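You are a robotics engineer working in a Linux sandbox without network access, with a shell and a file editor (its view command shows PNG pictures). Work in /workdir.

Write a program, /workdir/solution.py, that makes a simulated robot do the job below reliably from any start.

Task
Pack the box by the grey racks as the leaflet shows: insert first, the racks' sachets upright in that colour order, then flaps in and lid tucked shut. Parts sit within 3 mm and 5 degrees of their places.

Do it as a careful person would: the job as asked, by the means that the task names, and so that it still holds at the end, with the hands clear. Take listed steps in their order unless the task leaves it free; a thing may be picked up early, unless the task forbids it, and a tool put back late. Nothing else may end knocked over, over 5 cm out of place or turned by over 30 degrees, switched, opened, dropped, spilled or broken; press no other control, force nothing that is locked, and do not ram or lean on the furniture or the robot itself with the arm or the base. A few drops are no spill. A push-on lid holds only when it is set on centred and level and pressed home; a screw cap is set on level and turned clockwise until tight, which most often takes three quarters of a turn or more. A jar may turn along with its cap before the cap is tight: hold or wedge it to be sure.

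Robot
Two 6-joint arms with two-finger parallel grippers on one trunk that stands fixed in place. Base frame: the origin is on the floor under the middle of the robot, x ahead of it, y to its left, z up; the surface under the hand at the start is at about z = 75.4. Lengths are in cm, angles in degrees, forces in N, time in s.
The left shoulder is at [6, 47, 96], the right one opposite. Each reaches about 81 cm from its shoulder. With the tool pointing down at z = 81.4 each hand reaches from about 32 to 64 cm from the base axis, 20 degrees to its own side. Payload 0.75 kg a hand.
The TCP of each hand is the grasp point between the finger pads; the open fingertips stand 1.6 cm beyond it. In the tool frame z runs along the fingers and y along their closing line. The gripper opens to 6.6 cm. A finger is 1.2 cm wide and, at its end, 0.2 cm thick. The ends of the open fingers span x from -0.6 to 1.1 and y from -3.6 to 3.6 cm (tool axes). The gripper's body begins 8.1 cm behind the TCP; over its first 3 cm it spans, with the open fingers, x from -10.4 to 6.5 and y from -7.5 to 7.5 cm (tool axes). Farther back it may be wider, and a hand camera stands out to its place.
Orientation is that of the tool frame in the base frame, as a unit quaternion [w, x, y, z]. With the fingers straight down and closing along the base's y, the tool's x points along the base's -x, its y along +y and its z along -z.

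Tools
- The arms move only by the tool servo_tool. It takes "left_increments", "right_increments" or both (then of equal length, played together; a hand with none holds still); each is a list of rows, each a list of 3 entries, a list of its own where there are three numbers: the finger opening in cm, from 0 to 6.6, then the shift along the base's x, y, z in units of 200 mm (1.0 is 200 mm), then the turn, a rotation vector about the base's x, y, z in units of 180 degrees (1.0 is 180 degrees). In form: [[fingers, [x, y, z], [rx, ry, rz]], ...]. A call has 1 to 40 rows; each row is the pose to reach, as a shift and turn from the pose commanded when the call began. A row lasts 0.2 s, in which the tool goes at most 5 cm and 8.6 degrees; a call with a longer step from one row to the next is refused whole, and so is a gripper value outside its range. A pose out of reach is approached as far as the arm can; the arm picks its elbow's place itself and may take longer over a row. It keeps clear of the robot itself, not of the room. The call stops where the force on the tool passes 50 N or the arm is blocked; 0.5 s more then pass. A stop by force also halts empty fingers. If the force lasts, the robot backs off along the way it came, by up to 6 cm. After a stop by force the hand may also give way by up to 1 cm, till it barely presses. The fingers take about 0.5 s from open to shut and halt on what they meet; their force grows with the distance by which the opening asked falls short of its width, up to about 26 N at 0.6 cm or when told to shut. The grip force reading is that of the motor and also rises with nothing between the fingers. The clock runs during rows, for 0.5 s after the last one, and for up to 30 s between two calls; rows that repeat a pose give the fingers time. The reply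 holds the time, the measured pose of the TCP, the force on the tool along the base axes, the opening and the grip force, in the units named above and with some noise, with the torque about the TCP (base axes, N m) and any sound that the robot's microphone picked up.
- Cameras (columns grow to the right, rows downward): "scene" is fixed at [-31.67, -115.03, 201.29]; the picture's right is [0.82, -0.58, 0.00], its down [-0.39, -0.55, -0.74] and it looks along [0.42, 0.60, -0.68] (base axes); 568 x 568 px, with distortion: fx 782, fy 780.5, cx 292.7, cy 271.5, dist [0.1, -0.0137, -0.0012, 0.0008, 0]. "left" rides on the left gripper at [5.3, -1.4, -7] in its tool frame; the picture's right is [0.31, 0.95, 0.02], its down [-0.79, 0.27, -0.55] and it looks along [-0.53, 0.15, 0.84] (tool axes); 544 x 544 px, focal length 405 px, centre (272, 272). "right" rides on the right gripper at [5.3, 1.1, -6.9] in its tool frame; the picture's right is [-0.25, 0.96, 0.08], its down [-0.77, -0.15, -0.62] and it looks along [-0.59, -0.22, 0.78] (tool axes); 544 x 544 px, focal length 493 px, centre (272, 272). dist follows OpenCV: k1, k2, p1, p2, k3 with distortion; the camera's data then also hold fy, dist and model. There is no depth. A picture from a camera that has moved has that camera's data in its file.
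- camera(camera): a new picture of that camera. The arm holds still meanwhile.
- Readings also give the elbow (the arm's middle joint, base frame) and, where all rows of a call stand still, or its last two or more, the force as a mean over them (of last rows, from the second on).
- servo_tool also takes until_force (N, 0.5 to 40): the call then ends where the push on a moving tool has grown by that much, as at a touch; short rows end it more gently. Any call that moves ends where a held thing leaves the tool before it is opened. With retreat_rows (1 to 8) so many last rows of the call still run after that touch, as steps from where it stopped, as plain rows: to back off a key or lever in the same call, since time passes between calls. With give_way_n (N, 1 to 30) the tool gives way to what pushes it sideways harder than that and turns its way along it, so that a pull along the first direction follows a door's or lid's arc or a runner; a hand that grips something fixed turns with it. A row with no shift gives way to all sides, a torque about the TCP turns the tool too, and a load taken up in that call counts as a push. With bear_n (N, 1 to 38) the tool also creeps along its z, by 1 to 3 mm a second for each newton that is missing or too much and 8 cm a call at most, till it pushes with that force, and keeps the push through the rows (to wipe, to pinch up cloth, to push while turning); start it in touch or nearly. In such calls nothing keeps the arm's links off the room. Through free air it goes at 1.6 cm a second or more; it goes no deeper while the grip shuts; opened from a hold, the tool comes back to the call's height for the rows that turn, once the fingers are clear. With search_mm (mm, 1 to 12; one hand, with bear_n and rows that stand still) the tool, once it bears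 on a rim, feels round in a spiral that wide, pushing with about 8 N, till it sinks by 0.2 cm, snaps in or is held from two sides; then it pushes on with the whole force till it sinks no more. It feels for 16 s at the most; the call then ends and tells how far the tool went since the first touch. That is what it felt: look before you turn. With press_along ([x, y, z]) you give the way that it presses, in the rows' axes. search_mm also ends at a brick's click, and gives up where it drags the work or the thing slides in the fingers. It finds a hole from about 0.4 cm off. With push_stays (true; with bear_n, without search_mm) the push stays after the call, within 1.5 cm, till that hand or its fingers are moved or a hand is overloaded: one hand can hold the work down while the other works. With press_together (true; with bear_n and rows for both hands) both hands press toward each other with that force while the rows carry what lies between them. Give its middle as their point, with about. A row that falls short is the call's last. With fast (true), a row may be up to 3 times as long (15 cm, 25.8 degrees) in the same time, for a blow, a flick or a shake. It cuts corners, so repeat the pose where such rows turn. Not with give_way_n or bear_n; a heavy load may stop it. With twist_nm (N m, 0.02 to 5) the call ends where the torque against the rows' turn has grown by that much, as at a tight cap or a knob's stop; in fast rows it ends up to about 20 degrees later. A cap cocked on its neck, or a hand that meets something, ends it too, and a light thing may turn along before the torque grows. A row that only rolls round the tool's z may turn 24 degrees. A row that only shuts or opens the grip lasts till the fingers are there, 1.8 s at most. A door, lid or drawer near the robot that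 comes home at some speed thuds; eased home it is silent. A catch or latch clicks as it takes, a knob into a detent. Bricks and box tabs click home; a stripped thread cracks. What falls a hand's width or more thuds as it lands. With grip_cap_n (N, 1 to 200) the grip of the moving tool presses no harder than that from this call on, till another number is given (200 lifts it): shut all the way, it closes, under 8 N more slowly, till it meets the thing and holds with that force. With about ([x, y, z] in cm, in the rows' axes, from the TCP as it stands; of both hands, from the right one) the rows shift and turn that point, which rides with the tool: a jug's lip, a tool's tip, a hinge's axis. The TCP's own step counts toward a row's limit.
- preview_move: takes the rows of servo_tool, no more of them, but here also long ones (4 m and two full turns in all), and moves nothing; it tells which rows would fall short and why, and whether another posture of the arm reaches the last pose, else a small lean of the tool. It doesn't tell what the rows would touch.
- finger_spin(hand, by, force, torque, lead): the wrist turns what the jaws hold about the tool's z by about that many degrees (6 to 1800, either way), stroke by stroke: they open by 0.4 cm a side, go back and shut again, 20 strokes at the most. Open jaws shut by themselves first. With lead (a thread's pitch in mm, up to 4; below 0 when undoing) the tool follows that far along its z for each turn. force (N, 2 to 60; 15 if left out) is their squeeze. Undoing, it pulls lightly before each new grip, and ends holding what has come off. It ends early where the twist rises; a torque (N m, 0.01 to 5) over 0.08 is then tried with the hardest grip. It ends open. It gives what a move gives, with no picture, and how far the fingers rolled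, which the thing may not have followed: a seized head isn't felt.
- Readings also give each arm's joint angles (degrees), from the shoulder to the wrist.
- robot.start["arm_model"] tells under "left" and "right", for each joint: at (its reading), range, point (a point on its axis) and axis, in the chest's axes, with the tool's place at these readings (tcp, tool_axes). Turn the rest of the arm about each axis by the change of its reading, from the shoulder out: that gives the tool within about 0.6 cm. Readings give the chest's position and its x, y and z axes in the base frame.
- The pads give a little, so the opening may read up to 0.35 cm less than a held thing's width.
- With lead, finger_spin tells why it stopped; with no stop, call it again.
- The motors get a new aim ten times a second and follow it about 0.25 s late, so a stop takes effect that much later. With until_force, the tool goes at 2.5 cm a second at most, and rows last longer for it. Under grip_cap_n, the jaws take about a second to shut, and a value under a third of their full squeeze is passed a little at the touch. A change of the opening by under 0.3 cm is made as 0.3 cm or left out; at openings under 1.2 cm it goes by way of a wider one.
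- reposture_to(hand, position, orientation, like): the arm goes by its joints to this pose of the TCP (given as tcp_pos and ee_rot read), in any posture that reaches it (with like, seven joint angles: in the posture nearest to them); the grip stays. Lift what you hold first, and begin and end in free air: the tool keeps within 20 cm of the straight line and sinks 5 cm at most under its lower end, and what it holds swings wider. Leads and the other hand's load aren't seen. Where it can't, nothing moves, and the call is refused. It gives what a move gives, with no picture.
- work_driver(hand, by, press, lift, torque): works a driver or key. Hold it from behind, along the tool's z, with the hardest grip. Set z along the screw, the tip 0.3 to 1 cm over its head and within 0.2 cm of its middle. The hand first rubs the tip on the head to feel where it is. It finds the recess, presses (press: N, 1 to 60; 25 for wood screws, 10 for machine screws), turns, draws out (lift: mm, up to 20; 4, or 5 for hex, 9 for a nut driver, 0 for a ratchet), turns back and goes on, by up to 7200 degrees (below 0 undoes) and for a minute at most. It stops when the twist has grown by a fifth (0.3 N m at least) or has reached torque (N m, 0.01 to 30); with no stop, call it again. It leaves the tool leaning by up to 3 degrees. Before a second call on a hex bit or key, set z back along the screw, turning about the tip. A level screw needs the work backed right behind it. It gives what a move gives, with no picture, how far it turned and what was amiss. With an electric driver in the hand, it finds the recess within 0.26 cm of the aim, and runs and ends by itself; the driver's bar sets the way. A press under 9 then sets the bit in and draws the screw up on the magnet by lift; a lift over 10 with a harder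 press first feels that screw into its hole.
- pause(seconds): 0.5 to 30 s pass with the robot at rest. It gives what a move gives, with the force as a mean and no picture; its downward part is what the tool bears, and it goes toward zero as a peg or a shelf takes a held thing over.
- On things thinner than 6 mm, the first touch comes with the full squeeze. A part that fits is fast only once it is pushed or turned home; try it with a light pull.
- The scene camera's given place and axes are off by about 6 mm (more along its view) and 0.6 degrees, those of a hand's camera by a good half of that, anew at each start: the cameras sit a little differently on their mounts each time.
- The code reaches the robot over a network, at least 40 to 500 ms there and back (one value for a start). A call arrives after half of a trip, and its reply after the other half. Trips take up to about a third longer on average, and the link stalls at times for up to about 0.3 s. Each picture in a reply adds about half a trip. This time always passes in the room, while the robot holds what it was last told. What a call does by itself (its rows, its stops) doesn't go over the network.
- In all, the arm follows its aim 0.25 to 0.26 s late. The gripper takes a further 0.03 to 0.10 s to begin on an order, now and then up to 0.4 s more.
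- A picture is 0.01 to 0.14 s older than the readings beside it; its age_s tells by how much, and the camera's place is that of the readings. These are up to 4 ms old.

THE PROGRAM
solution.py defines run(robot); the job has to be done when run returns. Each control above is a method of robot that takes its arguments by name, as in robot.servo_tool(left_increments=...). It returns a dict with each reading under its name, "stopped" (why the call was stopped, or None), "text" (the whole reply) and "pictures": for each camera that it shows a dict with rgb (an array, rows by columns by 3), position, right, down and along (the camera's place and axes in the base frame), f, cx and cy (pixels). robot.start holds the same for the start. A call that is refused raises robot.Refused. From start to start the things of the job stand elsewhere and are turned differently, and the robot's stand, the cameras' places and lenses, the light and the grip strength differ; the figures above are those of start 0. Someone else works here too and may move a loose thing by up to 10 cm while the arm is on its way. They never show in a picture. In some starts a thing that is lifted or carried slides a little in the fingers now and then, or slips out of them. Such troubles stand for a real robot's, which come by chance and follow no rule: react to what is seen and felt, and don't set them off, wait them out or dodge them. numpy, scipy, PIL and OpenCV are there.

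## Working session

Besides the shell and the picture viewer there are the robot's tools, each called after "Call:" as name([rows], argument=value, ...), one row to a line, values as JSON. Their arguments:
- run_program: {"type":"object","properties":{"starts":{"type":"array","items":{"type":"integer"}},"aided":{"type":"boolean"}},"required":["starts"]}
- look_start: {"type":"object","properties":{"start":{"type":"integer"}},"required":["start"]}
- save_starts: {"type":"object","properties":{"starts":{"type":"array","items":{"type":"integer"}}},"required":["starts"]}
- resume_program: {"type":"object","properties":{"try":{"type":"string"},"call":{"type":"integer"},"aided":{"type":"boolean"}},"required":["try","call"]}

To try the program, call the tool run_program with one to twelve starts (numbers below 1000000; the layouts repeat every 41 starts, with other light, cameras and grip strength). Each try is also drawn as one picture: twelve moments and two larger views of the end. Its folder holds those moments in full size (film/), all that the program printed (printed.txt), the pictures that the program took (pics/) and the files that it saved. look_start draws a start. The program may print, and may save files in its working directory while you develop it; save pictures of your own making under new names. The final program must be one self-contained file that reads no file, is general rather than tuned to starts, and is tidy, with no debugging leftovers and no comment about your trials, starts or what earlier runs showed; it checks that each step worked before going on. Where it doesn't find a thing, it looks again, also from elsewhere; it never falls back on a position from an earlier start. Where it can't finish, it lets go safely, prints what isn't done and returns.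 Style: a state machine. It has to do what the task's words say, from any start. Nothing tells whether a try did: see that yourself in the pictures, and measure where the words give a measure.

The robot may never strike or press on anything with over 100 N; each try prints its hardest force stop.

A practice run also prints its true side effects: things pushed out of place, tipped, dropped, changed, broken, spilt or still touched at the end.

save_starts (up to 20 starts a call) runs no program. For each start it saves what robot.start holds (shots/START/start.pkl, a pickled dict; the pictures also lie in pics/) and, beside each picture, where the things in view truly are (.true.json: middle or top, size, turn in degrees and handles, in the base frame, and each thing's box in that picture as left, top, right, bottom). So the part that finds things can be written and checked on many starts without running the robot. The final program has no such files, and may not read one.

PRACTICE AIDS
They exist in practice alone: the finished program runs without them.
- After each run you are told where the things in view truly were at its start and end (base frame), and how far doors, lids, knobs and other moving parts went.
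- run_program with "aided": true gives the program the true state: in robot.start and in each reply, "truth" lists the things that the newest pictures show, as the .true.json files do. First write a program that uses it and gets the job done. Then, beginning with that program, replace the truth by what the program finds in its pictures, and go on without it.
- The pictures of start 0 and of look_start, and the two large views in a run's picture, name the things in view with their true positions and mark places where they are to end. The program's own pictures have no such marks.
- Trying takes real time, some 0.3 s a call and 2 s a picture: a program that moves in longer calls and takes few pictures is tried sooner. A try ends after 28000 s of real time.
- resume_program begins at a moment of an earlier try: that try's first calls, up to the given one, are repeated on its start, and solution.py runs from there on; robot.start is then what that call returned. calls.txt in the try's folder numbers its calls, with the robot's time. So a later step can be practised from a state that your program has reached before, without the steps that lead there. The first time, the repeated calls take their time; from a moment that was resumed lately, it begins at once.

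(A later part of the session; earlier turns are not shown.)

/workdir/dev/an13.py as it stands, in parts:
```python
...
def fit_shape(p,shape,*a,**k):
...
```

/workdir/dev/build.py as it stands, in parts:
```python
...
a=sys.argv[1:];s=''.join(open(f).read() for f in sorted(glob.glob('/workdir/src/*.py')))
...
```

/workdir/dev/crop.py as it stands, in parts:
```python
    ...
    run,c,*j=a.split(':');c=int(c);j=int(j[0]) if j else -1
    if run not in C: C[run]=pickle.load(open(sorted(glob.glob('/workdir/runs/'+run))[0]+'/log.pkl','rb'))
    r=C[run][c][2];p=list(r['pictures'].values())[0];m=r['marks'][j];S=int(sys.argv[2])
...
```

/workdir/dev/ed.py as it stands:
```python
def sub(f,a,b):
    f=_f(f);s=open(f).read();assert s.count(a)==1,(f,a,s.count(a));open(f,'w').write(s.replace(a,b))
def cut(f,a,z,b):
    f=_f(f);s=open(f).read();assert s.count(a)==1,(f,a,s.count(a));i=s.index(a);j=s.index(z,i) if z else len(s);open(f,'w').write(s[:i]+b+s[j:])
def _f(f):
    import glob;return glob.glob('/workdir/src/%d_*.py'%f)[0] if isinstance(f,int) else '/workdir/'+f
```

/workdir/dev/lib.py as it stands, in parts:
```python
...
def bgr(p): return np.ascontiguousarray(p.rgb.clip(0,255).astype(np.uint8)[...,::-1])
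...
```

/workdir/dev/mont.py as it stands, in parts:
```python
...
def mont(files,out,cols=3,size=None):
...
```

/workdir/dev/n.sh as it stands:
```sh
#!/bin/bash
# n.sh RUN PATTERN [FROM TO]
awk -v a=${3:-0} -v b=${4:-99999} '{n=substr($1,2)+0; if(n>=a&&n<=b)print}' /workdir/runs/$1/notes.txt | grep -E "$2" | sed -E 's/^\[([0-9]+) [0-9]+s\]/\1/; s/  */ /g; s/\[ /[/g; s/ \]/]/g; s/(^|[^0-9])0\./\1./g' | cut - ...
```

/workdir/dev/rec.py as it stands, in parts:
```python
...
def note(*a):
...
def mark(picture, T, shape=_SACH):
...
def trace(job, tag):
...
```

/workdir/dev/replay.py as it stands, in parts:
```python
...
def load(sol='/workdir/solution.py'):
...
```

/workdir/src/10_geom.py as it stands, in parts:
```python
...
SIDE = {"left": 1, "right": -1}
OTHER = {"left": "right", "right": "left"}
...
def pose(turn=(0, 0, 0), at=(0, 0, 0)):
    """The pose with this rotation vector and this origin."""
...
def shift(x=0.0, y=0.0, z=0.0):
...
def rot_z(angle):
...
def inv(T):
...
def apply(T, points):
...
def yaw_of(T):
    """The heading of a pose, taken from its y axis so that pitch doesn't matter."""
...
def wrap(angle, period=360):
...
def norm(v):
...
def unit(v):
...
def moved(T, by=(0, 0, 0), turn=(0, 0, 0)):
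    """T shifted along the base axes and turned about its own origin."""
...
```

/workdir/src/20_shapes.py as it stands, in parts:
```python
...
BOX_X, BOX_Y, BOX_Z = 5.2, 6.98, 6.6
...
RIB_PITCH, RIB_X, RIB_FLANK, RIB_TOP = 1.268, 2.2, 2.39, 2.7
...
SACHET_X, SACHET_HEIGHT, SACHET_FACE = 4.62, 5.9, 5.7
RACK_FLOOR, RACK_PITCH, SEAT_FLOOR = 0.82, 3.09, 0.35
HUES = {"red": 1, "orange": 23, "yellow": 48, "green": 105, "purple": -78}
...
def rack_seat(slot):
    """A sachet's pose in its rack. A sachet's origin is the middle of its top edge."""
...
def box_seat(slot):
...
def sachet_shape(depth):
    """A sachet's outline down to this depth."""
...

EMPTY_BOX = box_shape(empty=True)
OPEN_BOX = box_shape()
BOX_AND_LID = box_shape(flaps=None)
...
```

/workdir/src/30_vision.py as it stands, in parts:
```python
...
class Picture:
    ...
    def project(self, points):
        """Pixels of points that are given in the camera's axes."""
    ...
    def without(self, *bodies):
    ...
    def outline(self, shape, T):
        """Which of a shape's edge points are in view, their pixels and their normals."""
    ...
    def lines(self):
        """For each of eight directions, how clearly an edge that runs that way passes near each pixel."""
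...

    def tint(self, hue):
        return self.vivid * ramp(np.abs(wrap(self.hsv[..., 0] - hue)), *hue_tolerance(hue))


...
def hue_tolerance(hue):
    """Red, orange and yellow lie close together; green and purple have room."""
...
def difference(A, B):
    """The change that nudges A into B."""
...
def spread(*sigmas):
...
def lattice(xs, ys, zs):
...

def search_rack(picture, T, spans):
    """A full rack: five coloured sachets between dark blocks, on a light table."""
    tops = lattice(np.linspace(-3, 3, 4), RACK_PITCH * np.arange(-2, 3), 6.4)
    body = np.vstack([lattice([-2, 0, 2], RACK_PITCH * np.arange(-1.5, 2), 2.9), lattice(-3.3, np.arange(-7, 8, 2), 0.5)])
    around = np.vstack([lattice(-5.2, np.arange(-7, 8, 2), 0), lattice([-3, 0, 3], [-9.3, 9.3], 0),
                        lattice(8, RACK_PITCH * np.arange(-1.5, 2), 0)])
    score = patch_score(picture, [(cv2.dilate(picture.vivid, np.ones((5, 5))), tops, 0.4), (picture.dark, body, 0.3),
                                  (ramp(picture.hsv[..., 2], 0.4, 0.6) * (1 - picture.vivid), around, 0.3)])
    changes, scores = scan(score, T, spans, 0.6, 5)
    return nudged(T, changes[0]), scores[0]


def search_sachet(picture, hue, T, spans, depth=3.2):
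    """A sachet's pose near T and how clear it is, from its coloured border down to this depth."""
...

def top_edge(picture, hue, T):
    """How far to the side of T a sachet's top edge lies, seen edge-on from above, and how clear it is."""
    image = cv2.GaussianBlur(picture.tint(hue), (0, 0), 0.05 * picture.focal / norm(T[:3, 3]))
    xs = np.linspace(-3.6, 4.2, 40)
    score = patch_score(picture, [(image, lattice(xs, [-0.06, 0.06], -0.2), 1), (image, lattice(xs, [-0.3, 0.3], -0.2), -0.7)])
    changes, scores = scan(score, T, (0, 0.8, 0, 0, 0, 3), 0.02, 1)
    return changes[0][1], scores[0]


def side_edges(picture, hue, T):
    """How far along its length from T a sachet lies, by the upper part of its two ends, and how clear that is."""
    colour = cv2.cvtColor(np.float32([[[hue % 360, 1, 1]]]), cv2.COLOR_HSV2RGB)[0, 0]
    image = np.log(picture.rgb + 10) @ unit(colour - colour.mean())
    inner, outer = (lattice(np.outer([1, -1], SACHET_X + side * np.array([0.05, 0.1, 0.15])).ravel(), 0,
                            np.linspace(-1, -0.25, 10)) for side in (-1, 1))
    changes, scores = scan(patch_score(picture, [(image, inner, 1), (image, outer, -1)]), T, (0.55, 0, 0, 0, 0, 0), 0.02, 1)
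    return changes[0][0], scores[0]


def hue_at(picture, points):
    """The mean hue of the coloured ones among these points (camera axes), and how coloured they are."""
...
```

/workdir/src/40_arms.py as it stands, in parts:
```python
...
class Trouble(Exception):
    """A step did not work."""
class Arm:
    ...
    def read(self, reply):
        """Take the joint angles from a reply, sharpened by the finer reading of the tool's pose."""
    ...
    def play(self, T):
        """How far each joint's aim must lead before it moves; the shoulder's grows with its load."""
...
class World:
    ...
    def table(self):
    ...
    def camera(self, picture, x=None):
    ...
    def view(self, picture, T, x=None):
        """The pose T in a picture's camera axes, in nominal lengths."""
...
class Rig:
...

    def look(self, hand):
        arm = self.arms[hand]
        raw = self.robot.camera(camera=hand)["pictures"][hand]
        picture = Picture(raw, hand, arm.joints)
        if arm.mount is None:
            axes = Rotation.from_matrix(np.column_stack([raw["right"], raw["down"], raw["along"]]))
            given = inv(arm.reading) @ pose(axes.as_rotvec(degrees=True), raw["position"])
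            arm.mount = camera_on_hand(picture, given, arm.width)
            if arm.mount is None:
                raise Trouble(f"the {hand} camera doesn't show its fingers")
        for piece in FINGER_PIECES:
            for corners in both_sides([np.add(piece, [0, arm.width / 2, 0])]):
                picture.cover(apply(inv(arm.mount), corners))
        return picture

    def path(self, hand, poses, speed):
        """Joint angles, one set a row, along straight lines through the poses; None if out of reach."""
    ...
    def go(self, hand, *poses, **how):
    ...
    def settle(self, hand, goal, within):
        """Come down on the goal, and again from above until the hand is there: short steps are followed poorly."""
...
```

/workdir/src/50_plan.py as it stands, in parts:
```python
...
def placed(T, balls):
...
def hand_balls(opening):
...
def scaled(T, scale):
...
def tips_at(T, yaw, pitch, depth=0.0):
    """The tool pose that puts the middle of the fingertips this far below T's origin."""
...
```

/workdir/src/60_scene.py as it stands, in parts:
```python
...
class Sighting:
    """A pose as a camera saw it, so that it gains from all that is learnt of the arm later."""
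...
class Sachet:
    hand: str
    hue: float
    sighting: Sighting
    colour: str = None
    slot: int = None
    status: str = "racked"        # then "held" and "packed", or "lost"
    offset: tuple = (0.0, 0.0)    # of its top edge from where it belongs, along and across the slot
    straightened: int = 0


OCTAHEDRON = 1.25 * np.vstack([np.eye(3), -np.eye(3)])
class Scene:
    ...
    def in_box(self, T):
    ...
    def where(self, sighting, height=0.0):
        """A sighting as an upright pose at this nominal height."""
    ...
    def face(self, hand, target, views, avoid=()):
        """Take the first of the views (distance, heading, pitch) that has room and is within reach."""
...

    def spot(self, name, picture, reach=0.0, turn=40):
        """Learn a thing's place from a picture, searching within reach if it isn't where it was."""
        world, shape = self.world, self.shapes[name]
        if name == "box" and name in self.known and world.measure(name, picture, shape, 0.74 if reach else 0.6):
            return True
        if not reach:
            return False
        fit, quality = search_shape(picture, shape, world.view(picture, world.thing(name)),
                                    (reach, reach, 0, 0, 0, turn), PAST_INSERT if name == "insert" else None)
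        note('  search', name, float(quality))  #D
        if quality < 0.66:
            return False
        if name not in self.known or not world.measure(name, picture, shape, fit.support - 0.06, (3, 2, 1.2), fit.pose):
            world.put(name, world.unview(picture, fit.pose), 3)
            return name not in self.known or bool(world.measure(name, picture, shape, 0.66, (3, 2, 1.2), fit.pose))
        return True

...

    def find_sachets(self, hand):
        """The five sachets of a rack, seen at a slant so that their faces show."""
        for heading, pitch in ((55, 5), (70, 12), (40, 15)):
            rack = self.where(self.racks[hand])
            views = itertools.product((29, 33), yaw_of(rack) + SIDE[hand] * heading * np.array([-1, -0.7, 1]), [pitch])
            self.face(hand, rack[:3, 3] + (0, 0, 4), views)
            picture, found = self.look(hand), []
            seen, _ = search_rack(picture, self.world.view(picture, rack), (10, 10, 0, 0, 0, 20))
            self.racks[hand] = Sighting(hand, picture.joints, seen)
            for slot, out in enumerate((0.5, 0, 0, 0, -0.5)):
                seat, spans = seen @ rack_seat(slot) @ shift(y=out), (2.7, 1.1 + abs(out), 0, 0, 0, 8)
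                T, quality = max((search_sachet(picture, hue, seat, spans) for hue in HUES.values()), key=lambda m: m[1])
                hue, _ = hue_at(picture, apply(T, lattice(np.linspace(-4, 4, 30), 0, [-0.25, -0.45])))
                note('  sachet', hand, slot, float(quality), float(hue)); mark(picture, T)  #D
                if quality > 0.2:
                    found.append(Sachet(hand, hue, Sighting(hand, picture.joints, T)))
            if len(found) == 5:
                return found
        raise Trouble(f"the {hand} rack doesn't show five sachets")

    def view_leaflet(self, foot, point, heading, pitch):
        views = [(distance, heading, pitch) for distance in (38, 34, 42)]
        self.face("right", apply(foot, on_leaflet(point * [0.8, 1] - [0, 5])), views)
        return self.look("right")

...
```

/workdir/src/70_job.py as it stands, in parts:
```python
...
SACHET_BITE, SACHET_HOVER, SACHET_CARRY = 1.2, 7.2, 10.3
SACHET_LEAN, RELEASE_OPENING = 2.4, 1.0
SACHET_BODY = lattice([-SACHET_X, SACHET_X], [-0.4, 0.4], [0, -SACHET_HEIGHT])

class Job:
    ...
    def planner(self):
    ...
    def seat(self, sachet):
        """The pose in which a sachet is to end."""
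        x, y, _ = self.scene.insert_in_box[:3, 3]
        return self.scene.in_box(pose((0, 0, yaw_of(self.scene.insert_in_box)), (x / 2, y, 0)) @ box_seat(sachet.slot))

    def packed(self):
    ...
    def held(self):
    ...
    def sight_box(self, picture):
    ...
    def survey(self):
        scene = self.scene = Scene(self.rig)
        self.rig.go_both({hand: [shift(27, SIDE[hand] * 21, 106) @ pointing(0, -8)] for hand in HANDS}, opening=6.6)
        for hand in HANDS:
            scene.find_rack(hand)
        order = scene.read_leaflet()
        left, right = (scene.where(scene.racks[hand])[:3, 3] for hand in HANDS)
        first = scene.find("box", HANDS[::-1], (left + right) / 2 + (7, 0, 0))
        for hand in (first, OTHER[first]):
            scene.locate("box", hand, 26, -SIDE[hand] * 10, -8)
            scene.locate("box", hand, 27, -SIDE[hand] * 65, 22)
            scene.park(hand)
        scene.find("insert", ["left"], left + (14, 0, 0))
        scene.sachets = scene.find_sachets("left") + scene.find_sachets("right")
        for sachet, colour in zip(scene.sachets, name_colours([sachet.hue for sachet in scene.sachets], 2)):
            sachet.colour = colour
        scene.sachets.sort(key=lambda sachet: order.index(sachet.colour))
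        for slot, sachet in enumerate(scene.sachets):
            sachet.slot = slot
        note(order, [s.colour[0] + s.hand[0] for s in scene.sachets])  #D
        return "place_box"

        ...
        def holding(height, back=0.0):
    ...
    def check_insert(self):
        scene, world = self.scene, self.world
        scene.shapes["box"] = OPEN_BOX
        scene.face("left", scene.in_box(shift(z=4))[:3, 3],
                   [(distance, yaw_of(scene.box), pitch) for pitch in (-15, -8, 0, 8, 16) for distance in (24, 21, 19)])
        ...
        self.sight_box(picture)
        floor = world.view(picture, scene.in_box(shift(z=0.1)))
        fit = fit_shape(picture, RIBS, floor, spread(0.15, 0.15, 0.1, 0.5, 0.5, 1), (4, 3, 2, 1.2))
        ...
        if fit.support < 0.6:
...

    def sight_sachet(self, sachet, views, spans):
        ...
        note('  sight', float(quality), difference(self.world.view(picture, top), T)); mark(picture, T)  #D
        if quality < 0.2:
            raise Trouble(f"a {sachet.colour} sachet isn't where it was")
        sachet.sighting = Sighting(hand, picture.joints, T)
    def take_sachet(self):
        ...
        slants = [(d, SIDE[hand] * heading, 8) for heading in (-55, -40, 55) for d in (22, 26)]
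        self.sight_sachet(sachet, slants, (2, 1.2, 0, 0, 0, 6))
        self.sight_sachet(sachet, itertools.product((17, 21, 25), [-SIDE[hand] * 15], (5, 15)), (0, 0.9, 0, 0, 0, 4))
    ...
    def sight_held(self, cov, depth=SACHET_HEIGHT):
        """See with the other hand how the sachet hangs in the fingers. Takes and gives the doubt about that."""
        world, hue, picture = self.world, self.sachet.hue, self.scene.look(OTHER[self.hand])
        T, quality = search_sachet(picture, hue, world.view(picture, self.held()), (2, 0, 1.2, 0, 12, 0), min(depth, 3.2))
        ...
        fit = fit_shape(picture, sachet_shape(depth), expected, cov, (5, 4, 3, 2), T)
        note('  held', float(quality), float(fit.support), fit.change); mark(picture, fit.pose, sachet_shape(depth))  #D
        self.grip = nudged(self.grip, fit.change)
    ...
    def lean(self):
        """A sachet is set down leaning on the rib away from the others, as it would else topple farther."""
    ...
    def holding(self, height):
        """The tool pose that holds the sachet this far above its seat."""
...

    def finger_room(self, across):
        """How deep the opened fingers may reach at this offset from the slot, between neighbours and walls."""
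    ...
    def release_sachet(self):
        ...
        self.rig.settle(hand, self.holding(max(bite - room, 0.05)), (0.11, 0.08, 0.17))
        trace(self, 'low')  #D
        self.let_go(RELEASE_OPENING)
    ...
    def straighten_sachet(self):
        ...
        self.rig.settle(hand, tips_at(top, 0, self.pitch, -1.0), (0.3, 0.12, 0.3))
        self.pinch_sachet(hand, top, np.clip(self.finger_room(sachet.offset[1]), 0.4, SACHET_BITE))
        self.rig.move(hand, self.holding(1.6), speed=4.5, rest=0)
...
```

```bash
cd /workdir && cat >> /tmp/a.py <<'E'
        if s in (1,15,12):
            m=p.outline(S,f.pose)[1];Z=420;mid=(m.min(0)+m.max(0))/2;z=Z/(np.ptp(m,axis=0).max()*1.3);M=np.array([[-z,0,Z/2+z*mid[0]],[0,-z,Z/2+z*mid[1]]])
            im=cv2.warpAffine(bgr(p),M,(Z,Z),flags=cv2.INTER_CUBIC);im=(255*(im/np.percentile(im,99.5)).clip(0,1)).astype(np.uint8)
            for u in m: cv2.circle(im,tuple(np.rint(M@[*u,1]).astype(int).tolist()),1,(255,255,0),-1)
            for u in p.project(c): cv2.circle(im,tuple(np.rint(M@[*u,1]).astype(int).tolist()),3,(255,0,0),-1)
            ims.append(im)
mont(ims[::2]+ims[1::2],'out/m.png',3,420)
E
python3 /tmp/a.py -0.3 >/dev/null
```

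```text
(no output)
```

View /workdir/out/m.png

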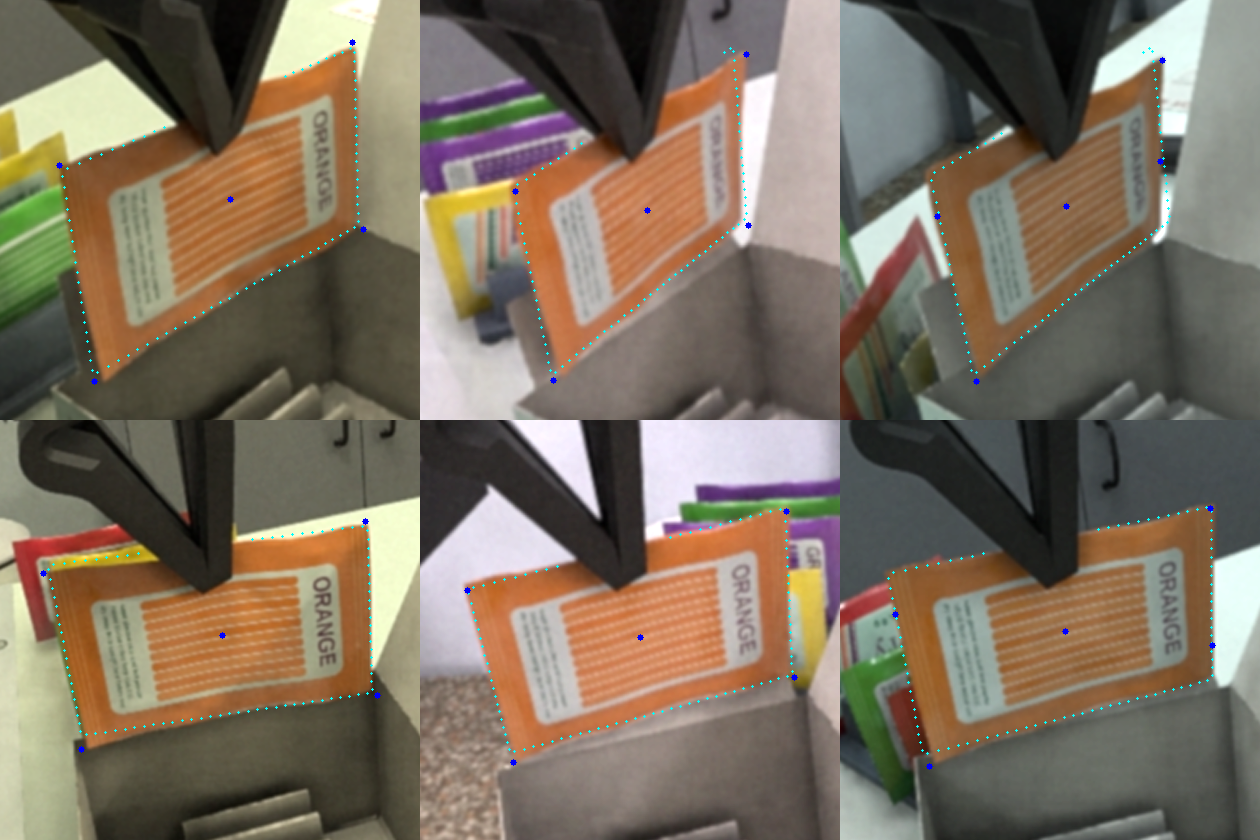

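```bash
cd /workdir && cat > dev/moves.py <<'E'
# moves.py RUN : calls at which racks / box / insert / racked sachets shift
import sys,pickle,glob,numpy as np
for d in sorted(glob.glob('/workdir/runs/'+sys.argv[1])):
    L=pickle.load(open(d+'/log.pkl','rb'));last={};out=[];st={int(l[1:].split()[0]):l.split('==')[1].strip() for l in open(d+'/notes.txt') if '] ==' in l};S=''
    for i,(n,k,r) in enumerate(L):
        for t in r.get('truth') or []:
            nm=t['name'].split()[-1]
            if nm not in('rack','box','insert','leaflet'): continue
            c=np.array(t['centre']);key=min([q for q in last if q[0]==nm and (nm!='rack' or abs(last[q][1]-c[1])<15)],default=(nm,round(c[1])))
            if key in last and np.linalg.norm(c-last[key])>float((sys.argv+[.35])[2]) and not(nm=='insert' and ('insert' in S or 'box' in S or S[-1:] in 't' and S!='')) and not(nm=='box' and S.startswith('place_box')): out.append('%d %s:%s%s'%(i,S.replace(' left','l').replace(' right','r'),nm,(c-last[key]).round(1).tolist()))
            last[key]=c
        if r.get('heard'): out.append('%d %s'%(i,r['heard']))
        S=st.get(i,S)
    print(d.split('_')[-1],'; '.join(out).replace('0.0','0').replace(', ',','))
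E
python3 dev/moves.py "044*" .25; for s in 1 2 3 5 12 15 25 39; do W=150 dev/n.sh 044_start$s "CMP" | tail -2 | sed 's/CMP insert//' | tr '\n' ' '; echo; done; W=100 dev/n.sh 044_start15 "settle|==|TIGHT|plan" 40 90 | tr '\n' ';'
```

```text
start1 
start12 
start15 50 place_box:rack[-0.2,0.9,0]
start2 106 set_sachet 0l:box[0.3,0.3,0]
start25 
start3 
start39 106 set_sachet 0l:box[-0.1,0.2,0.3]
start5 80 set_insert:box[0.1,-0.3,0]
70  mine [.07 .04 8.98] true-mine [-.08 .16 .04] 82  mine [.12 -.12 1.53] true-mine [-.12 -.08 -.01] 
68  mine [-.15 -.01 9.05] true-mine [-.05 -.02 -.03] 82  mine [.07 -.11 1.52] true-mine [-.06 .01 -.] 
72  mine [-.04 .02 9.22] true-mine [.04 -.02 .03] 82  mine [.09 .08 1.62] true-mine [-.05 .02 -.07] 
73  mine [.04 -.03 8.83] true-mine [-.08 -.06 -.07] 85  mine [.15 .04 1.51] true-mine [-.15 -.04 -.05] 
80  mine [.06 .07 8.93] true-mine [-.06 -.07 -.03] 90  mine [.08 .01 1.53] true-mine [-.21 -.07 -.02] 
75  mine [.06 -.08 9.35] true-mine [.04 .1 -.08] 88  mine [.25 -.04 1.46] true-mine [-.23 -.06 .01] 
68  mine [-.09 -.03 9.03] true-mine [-.01 .03 .] 84  mine [-.05 -.04 1.52] true-mine [.05 .04 .01] 
70  mine [.04 .08 9.33] true-mine [-.04 -.08 .09] 83  mine [.1 .12 1.58] true-mine [-.03 .07 .04] 
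41 == place_box;41 plan right [41. -6.] -10.00;48 settle r 0 [.08 .1 .27];56 == take_insert;62 settle l 0 [-.1 -.02 -.24];63 settle l 0 [-.02 -.13 .15];64 settle l 1 [.01 .06 .08];66 == set_insert;68 TIGHT travel left 3.21;70 settle l 0 [.1 .14 -.21];73 settle l 0 [.05 -.07 .4];77 settle l 0 [-.1 . -.05];78 settle l 1 [-.18 -.13 -.2];79 settle l 2 [. .09 .08];81 settle l 0 [-.17 .06 -.16];82 settle l 1 [.05 -.09 -.01];86 == check_insert;88 == take_sachet 0 left;
```

```bash
cd /workdir && cat > dev/lint.py <<'E'
import ast,builtins,glob,re
s=''.join(l for f in sorted(glob.glob('/workdir/src/*.py')) for l in open(f) if not l.rstrip().endswith('#D'));t=ast.parse(s)
import symtable
top=symtable.symtable(s,'s','exec');G={x.get_name() for x in top.get_symbols() if x.is_assigned() or x.is_imported() or x.is_namespace()}
def walk(tb):
    for x in tb.get_symbols():
        if x.is_global() and x.is_referenced() and x.get_name() not in G and not hasattr(builtins,x.get_name()): print('undefined',x.get_name(),tb.get_name())
    for c in tb.get_children(): walk(c)
walk(top)
C={c.name:{n.name for n in c.body if isinstance(n,ast.FunctionDef)}|{n.attr for n in ast.walk(c) if isinstance(n,ast.Attribute) and isinstance(n.ctx,ast.Store) and ast.unparse(n.value)=='self'}|{n.id for b in c.body if isinstance(b,(ast.Assign,ast.AnnAssign)) for n in ast.walk(b) if isinstance(n,ast.Name) and isinstance(n.ctx,ast.Store)} for c in t.body if isinstance(c,ast.ClassDef)}
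for c in t.body:
    for n in ast.walk(c):
        if isinstance(n,ast.Attribute):
            o=ast.unparse(n.value).split('.')[-1];k=c.name if o=='self' else {'planner()':'Planner'}.get(o,o.capitalize())
            if k in C and n.attr not in C[k].union(*[C.get(ast.unparse(b),set()) for d in t.body if isinstance(d,ast.ClassDef) and d.name==k for b in d.bases]): print('no attr',o,n.attr,n.lineno)
        if isinstance(n,ast.FunctionDef):
            st={x.id for x in ast.walk(n) if isinstance(x,ast.Name) and isinstance(x.ctx,ast.Store)}|{a.arg for a in n.args.args};ld={x.id for x in ast.walk(n) if isinstance(x,ast.Name) and isinstance(x.ctx,ast.Load)}
            if st-ld-{'_','self'}: print('unused local',n.name,st-ld-{'_','self'})
for name in G.union(*C.values()):
    if len(re.findall(r'\b%s\b'%name,s))<2 and name!='__init__': print('unused',name)
print([(i+1,len(l)) for i,l in enumerate(s.split('\n')) if len(l)>130],len(s.split('\n')))
E
cat > /tmp/e.py <<'E'
exec(open('/workdir/dev/ed.py').read())
sub(30,'''    def tint(self, hue):''','''    def tone(self, hue):
        """How far each pixel's colour leans toward a hue, whatever its brightness."""
        colour = cv2.cvtColor(np.float32([[[hue % 360, 1, 1]]]), cv2.COLOR_HSV2RGB)[0, 0]
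        return np.log(self.rgb + 10) @ np.float32(unit(colour - colour.mean()))

    def tint(self, hue):''')
sub(30,'''    colour = cv2.cvtColor(np.float32([[[hue % 360, 1, 1]]]), cv2.COLOR_HSV2RGB)[0, 0]
    image = np.log(picture.rgb + 10) @ unit(colour - colour.mean())
''','''    image = picture.tone(hue)
''')
sub(30,'''def top_edge(''','''def fit_sachet(picture, hue, expected, cov, start, depth=SACHET_HEIGHT):
    """Fit a sachet's outline to those edges alone at which its colour ends."""
    toned = copy.copy(picture)
    toned.log = np.dstack([picture.tone(hue) * (-0.3 if inv(start)[1, 3] > 0 else 0.3)] * 3)
    return fit_shape(toned, sachet_shape(depth), expected, cov, (12, 8, 5, 3, 2.5), start, darker=True)


def top_edge(''')
cut(30,'def search_rack(','    body = ','''def search_rack(picture, T, spans, slots=range(5)):
    """A rack: coloured sachets in these slots between dark blocks, on a light table."""
    tops = lattice(np.linspace(-3, 3, 4), RACK_PITCH * (2 - np.array(slots)), 6.4)
''')
sub(20,"RACK_FLOOR, RACK_PITCH, SEAT_FLOOR = 0.82, 3.09, 0.35","RACK_FLOOR, RACK_PITCH, BOX_FLOOR, SEAT_FLOOR = 0.82, 3.09, 0.16, 0.35")
sub(60,'''    sighting: Sighting
    colour''','''    sighting: Sighting
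    rack_slot: int
    colour''')
cut(60,'''    def look(self, hand):''','''    def spot(''','''    def look(self, hand):
        return self.past_other_hand(self.rig.look(hand))

    def past_other_hand(self, picture):
        other = OTHER[picture.hand]
        balls = placed(inv(self.world.camera(picture)) @ self.world.hand(other), hand_balls(self.rig.arms[other].width))
        return picture.without(*(ball[:3] + ball[3] * OCTAHEDRON for ball in balls if ball[2] > 2 * ball[3]))

''')
cut(60,'''    def find_sachets(self''','''    def view_leaflet''','''    def rack_views(self, hand, slots=range(5)):
        """The sachets that one view of a rack after the other shows, at a slant so that their faces are seen."""
        for heading, pitch in ((55, 5), (70, 12), (40, 15)):
            rack = self.where(self.racks[hand])
            views = itertools.product((29, 33), yaw_of(rack) + SIDE[hand] * heading * np.array([-1, -0.7, 1]), [pitch])
            self.face(hand, rack[:3, 3] + (0, 0, 4), views)
            picture, found = self.look(hand), []
            seen, quality = search_rack(picture, self.world.view(picture, rack), (10, 10, 0, 0, 0, 30), slots)
            note('  rack', hand, float(quality), difference(self.world.view(picture, rack), seen))  #D
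            if quality < 0.5:
                continue
            self.racks[hand] = Sighting(hand, picture.joints, seen)
            for slot, out in enumerate((0.5, 0, 0, 0, -0.5)):
                seat, spans = seen @ rack_seat(slot) @ shift(y=out), (2.7, 1.1 + abs(out), 0, 0, 0, 8)
                T, quality = max((search_sachet(picture, hue, seat, spans) for hue in HUES.values()), key=lambda m: m[1])
                hue, _ = hue_at(picture, apply(T, lattice(np.linspace(-4, 4, 30), 0, [-0.25, -0.45])))
                note('  sachet', hand, slot, float(quality), float(hue)); mark(picture, T)  #D
                if quality > 0.25:
                    found.append(Sachet(hand, hue, Sighting(hand, picture.joints, T), slot))
            yield found

    def find_sachets(self, hand):
        for found in self.rack_views(hand):
            if len(found) == 5:
                return found
        raise Trouble(f"the {hand} rack doesn't show five sachets")

    def find_in_rack(self, wanted):
        """Look over a rack anew, in case it or its sachets have moved. Tells whether the wanted sachet is in it."""
        others = [s for s in self.sachets if s.hand == wanted.hand and s.status == "racked" and s is not wanted]
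        for found in self.rack_views(wanted.hand, [sachet.rack_slot for sachet in others + [wanted]]):
            for sachet in others + [wanted]:
                alike = [seen for seen in found if abs(wrap(seen.hue - sachet.hue)) < 0.6 * hue_tolerance(sachet.hue)[0]]
                if alike:
                    seen = min(alike, key=lambda seen: abs(seen.rack_slot - sachet.rack_slot))
                    found.remove(seen)
                    sachet.sighting, sachet.rack_slot = seen.sighting, seen.rack_slot
            if alike:
                return True
        return False

''')
sub(70,'''        x, y, _ = self.scene.insert_in_box[:3, 3]
        return self.scene.in_box(pose((0, 0, yaw_of(self.scene.insert_in_box)), (x / 2, y, 0)) @ box_seat(sachet.slot))''',
'''        insert = self.scene.insert_in_box
        return self.scene.in_box(shift(y=insert[1, 3]) @ box_seat(sachet.slot) @ rot_z(yaw_of(insert)))''')
s=open(_f(70)).read().replace('shift(z=0.1)','shift(z=BOX_FLOOR)');open(_f(70),'w').write(s)
cut(70,'''        world, hue, picture = self.world''','''        note('  held', float(quality)''','''        world, hue, picture = self.world, self.sachet.hue, self.rig.look(OTHER[self.hand])
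        T, quality = search_sachet(picture, hue, world.view(picture, self.held()), (2, 0, 1.2, 0, 12, 0), min(depth, 3.2))
        if quality < 0.15:
            raise Trouble(f"the {self.sachet.colour} sachet can't be seen in the hand")
        self.sight_box(self.scene.past_other_hand(picture).without(apply(T, SACHET_BODY)))
        expected = world.view(picture, self.held())
        slip = difference(expected, T) * [1, 0, 1, 0, 1, 0]
        cov = cov + spread(0.04, 0.04, 0.04, 0.3, 0.3, 0.3) + spread(*slip) * (norm(slip / [1, 1, 1, 9, 9, 9]) > 0.5)
        fit = fit_sachet(picture, hue, expected, cov, T, depth)
''')
cut(70,'''    def finger_room(''','''        trace(self, 'low')''','''    def finger_lift(self, tool):
        """How much higher than at this pose the opened fingers must stay to clear neighbours, walls and flaps."""
        slot, taken, lifts = self.sachet.slot, [sachet.slot for sachet in self.packed()], [0.0]
        T = scaled(inv(self.seat(self.sachet)) @ tool, 1)
        for side in (1, -1):
            _, ys, zs = apply(T, (FINGER_BACK + (0, RELEASE_OPENING / 2, 0)) * (1, side, 1)).T / self.world.scale
            wall = BOX_Y - 0.12 - 4.5 * RIB_PITCH - side * self.scene.insert_in_box[1, 3]
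            limits = [(RIB_PITCH + (0.1 if side * self.lean() > 0 else 0.3), 0)] * (slot - side in taken)
            limits += [(wall, 0.35), (wall + 1.3, 2.55)] * (slot - side not in range(10))
            lifts += [z - np.interp(y, side * ys, zs) for y, z in limits]
        return max(lifts)

    def release_sachet(self):
        """Lower the sachet as far as the fingers have room, and let go."""
        hand = self.hand
        self.rig.settle(hand, self.holding(0.05 + self.finger_lift(self.holding(0))), (0.11, 0.08, 0.17))
''')
sub(70,"T = scaled(inv(self.seat(self.sachet)) @ tool, 1)","T = inv(self.seat(self.sachet)) @ tool")
sub(70,"np.clip(self.finger_room(sachet.offset[1]), 0.4, SACHET_BITE))","SACHET_BITE - min(self.finger_lift(tips_at(top, 0, self.pitch, SACHET_BITE)), 0.8))")
sub(70,"2.4, 1.0\n","2.4, 0.9\n")
sub(20,"\nEMPTY_BOX = ","FINGER_BACK = np.array([[0.76, 0.23, 1.6], [1.85, 2.55, -3.7]])\n\nEMPTY_BOX = ")
sub(70,'''        if quality < 0.2:
            raise Trouble(f"a {sachet.colour} sachet isn't where it was")''','''        if quality < 0.3:
            scene.find_in_rack(sachet)
            raise Trouble(f"a {sachet.colour} sachet isn't where it was")''')
sub(70,"(2, 1.2, 0, 0, 0, 6))","(2.4, 1.5, 0, 0, 0, 8))")
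E
python3 /tmp/e.py && python3 dev/build.py && python3 dev/lint.py; cat > /tmp/a.py <<'E'
import sys;sys.path.insert(0,'dev');from replay import *
g=load();play(g,'044_start25');print('\n'.join(l[:150] for l in g['_REC'].lines[-12:]))
E
python3 /tmp/a.py
```

```text
unused local check_sachets {'clear', 'quality'}
unused straighten_sachet
[] 1857
bot.servo_tool(**rows, **options)
  File "/workdir/solution.py", line 1900, in call
    try: r = getattr(s._r, name)(**kw)
             ~~~~~~~~~~~~~~~~~~~^^^^^^
  File "/workdir/dev/replay.py", line 7, in call
    n,_,r=next(s.it);assert n==name,(n,name);return r
          ~~~~^^^^^^
StopIteration

[101 164s]   measure box right 0.88 162 [-0.07 -0.01 -0.    0.01  0.02  0.02] -> [37.94 -0.13  0.27] z 75.72 k 0.974
[101 164s]   held 0.85 0.82 [-0.04 -0.02  0.03  0.15  0.45  0.37]
[101 164s]   HANG [0.03 0.02 0.17] bot [-0.01  0.15] top [0.15 0.01]
[104 168s]   settle l 0 [-0.14  0.1  -0.12]
[104 168s]   HANG [0.07 0.03 0.15] bot [ 0.11 -0.03] top [ 0.1  -0.02]
[105 168s]   measure box right 0.90 148 [-0.01 -0.02 -0.02 -0.05 -0.03  0.02] -> [37.94 -0.12  0.27] z 75.72 k 0.974
[105 168s]   held 0.77 0.77 [ 0.    0.02  0.01 -0.14 -0.02  0.04]
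[105 168s]   HANG [0.07 0.02 0.13] bot [ 0.11 -0.04] top [ 0.08 -0.04]
[106 170s]   settle l 0 [-0.14 -0.02 -0.16]
[107 171s]   settle l 1 [-0.23  0.11 -0.4 ]
[107 171s] Traceback (most recent call last):
  File "/workdir/solution.py", line 1991, in run
    try: _run(_REC)
         ~~~~^^^^^^
  File "/workdi
[107 171s] real 12.85 cpu 12.83
```

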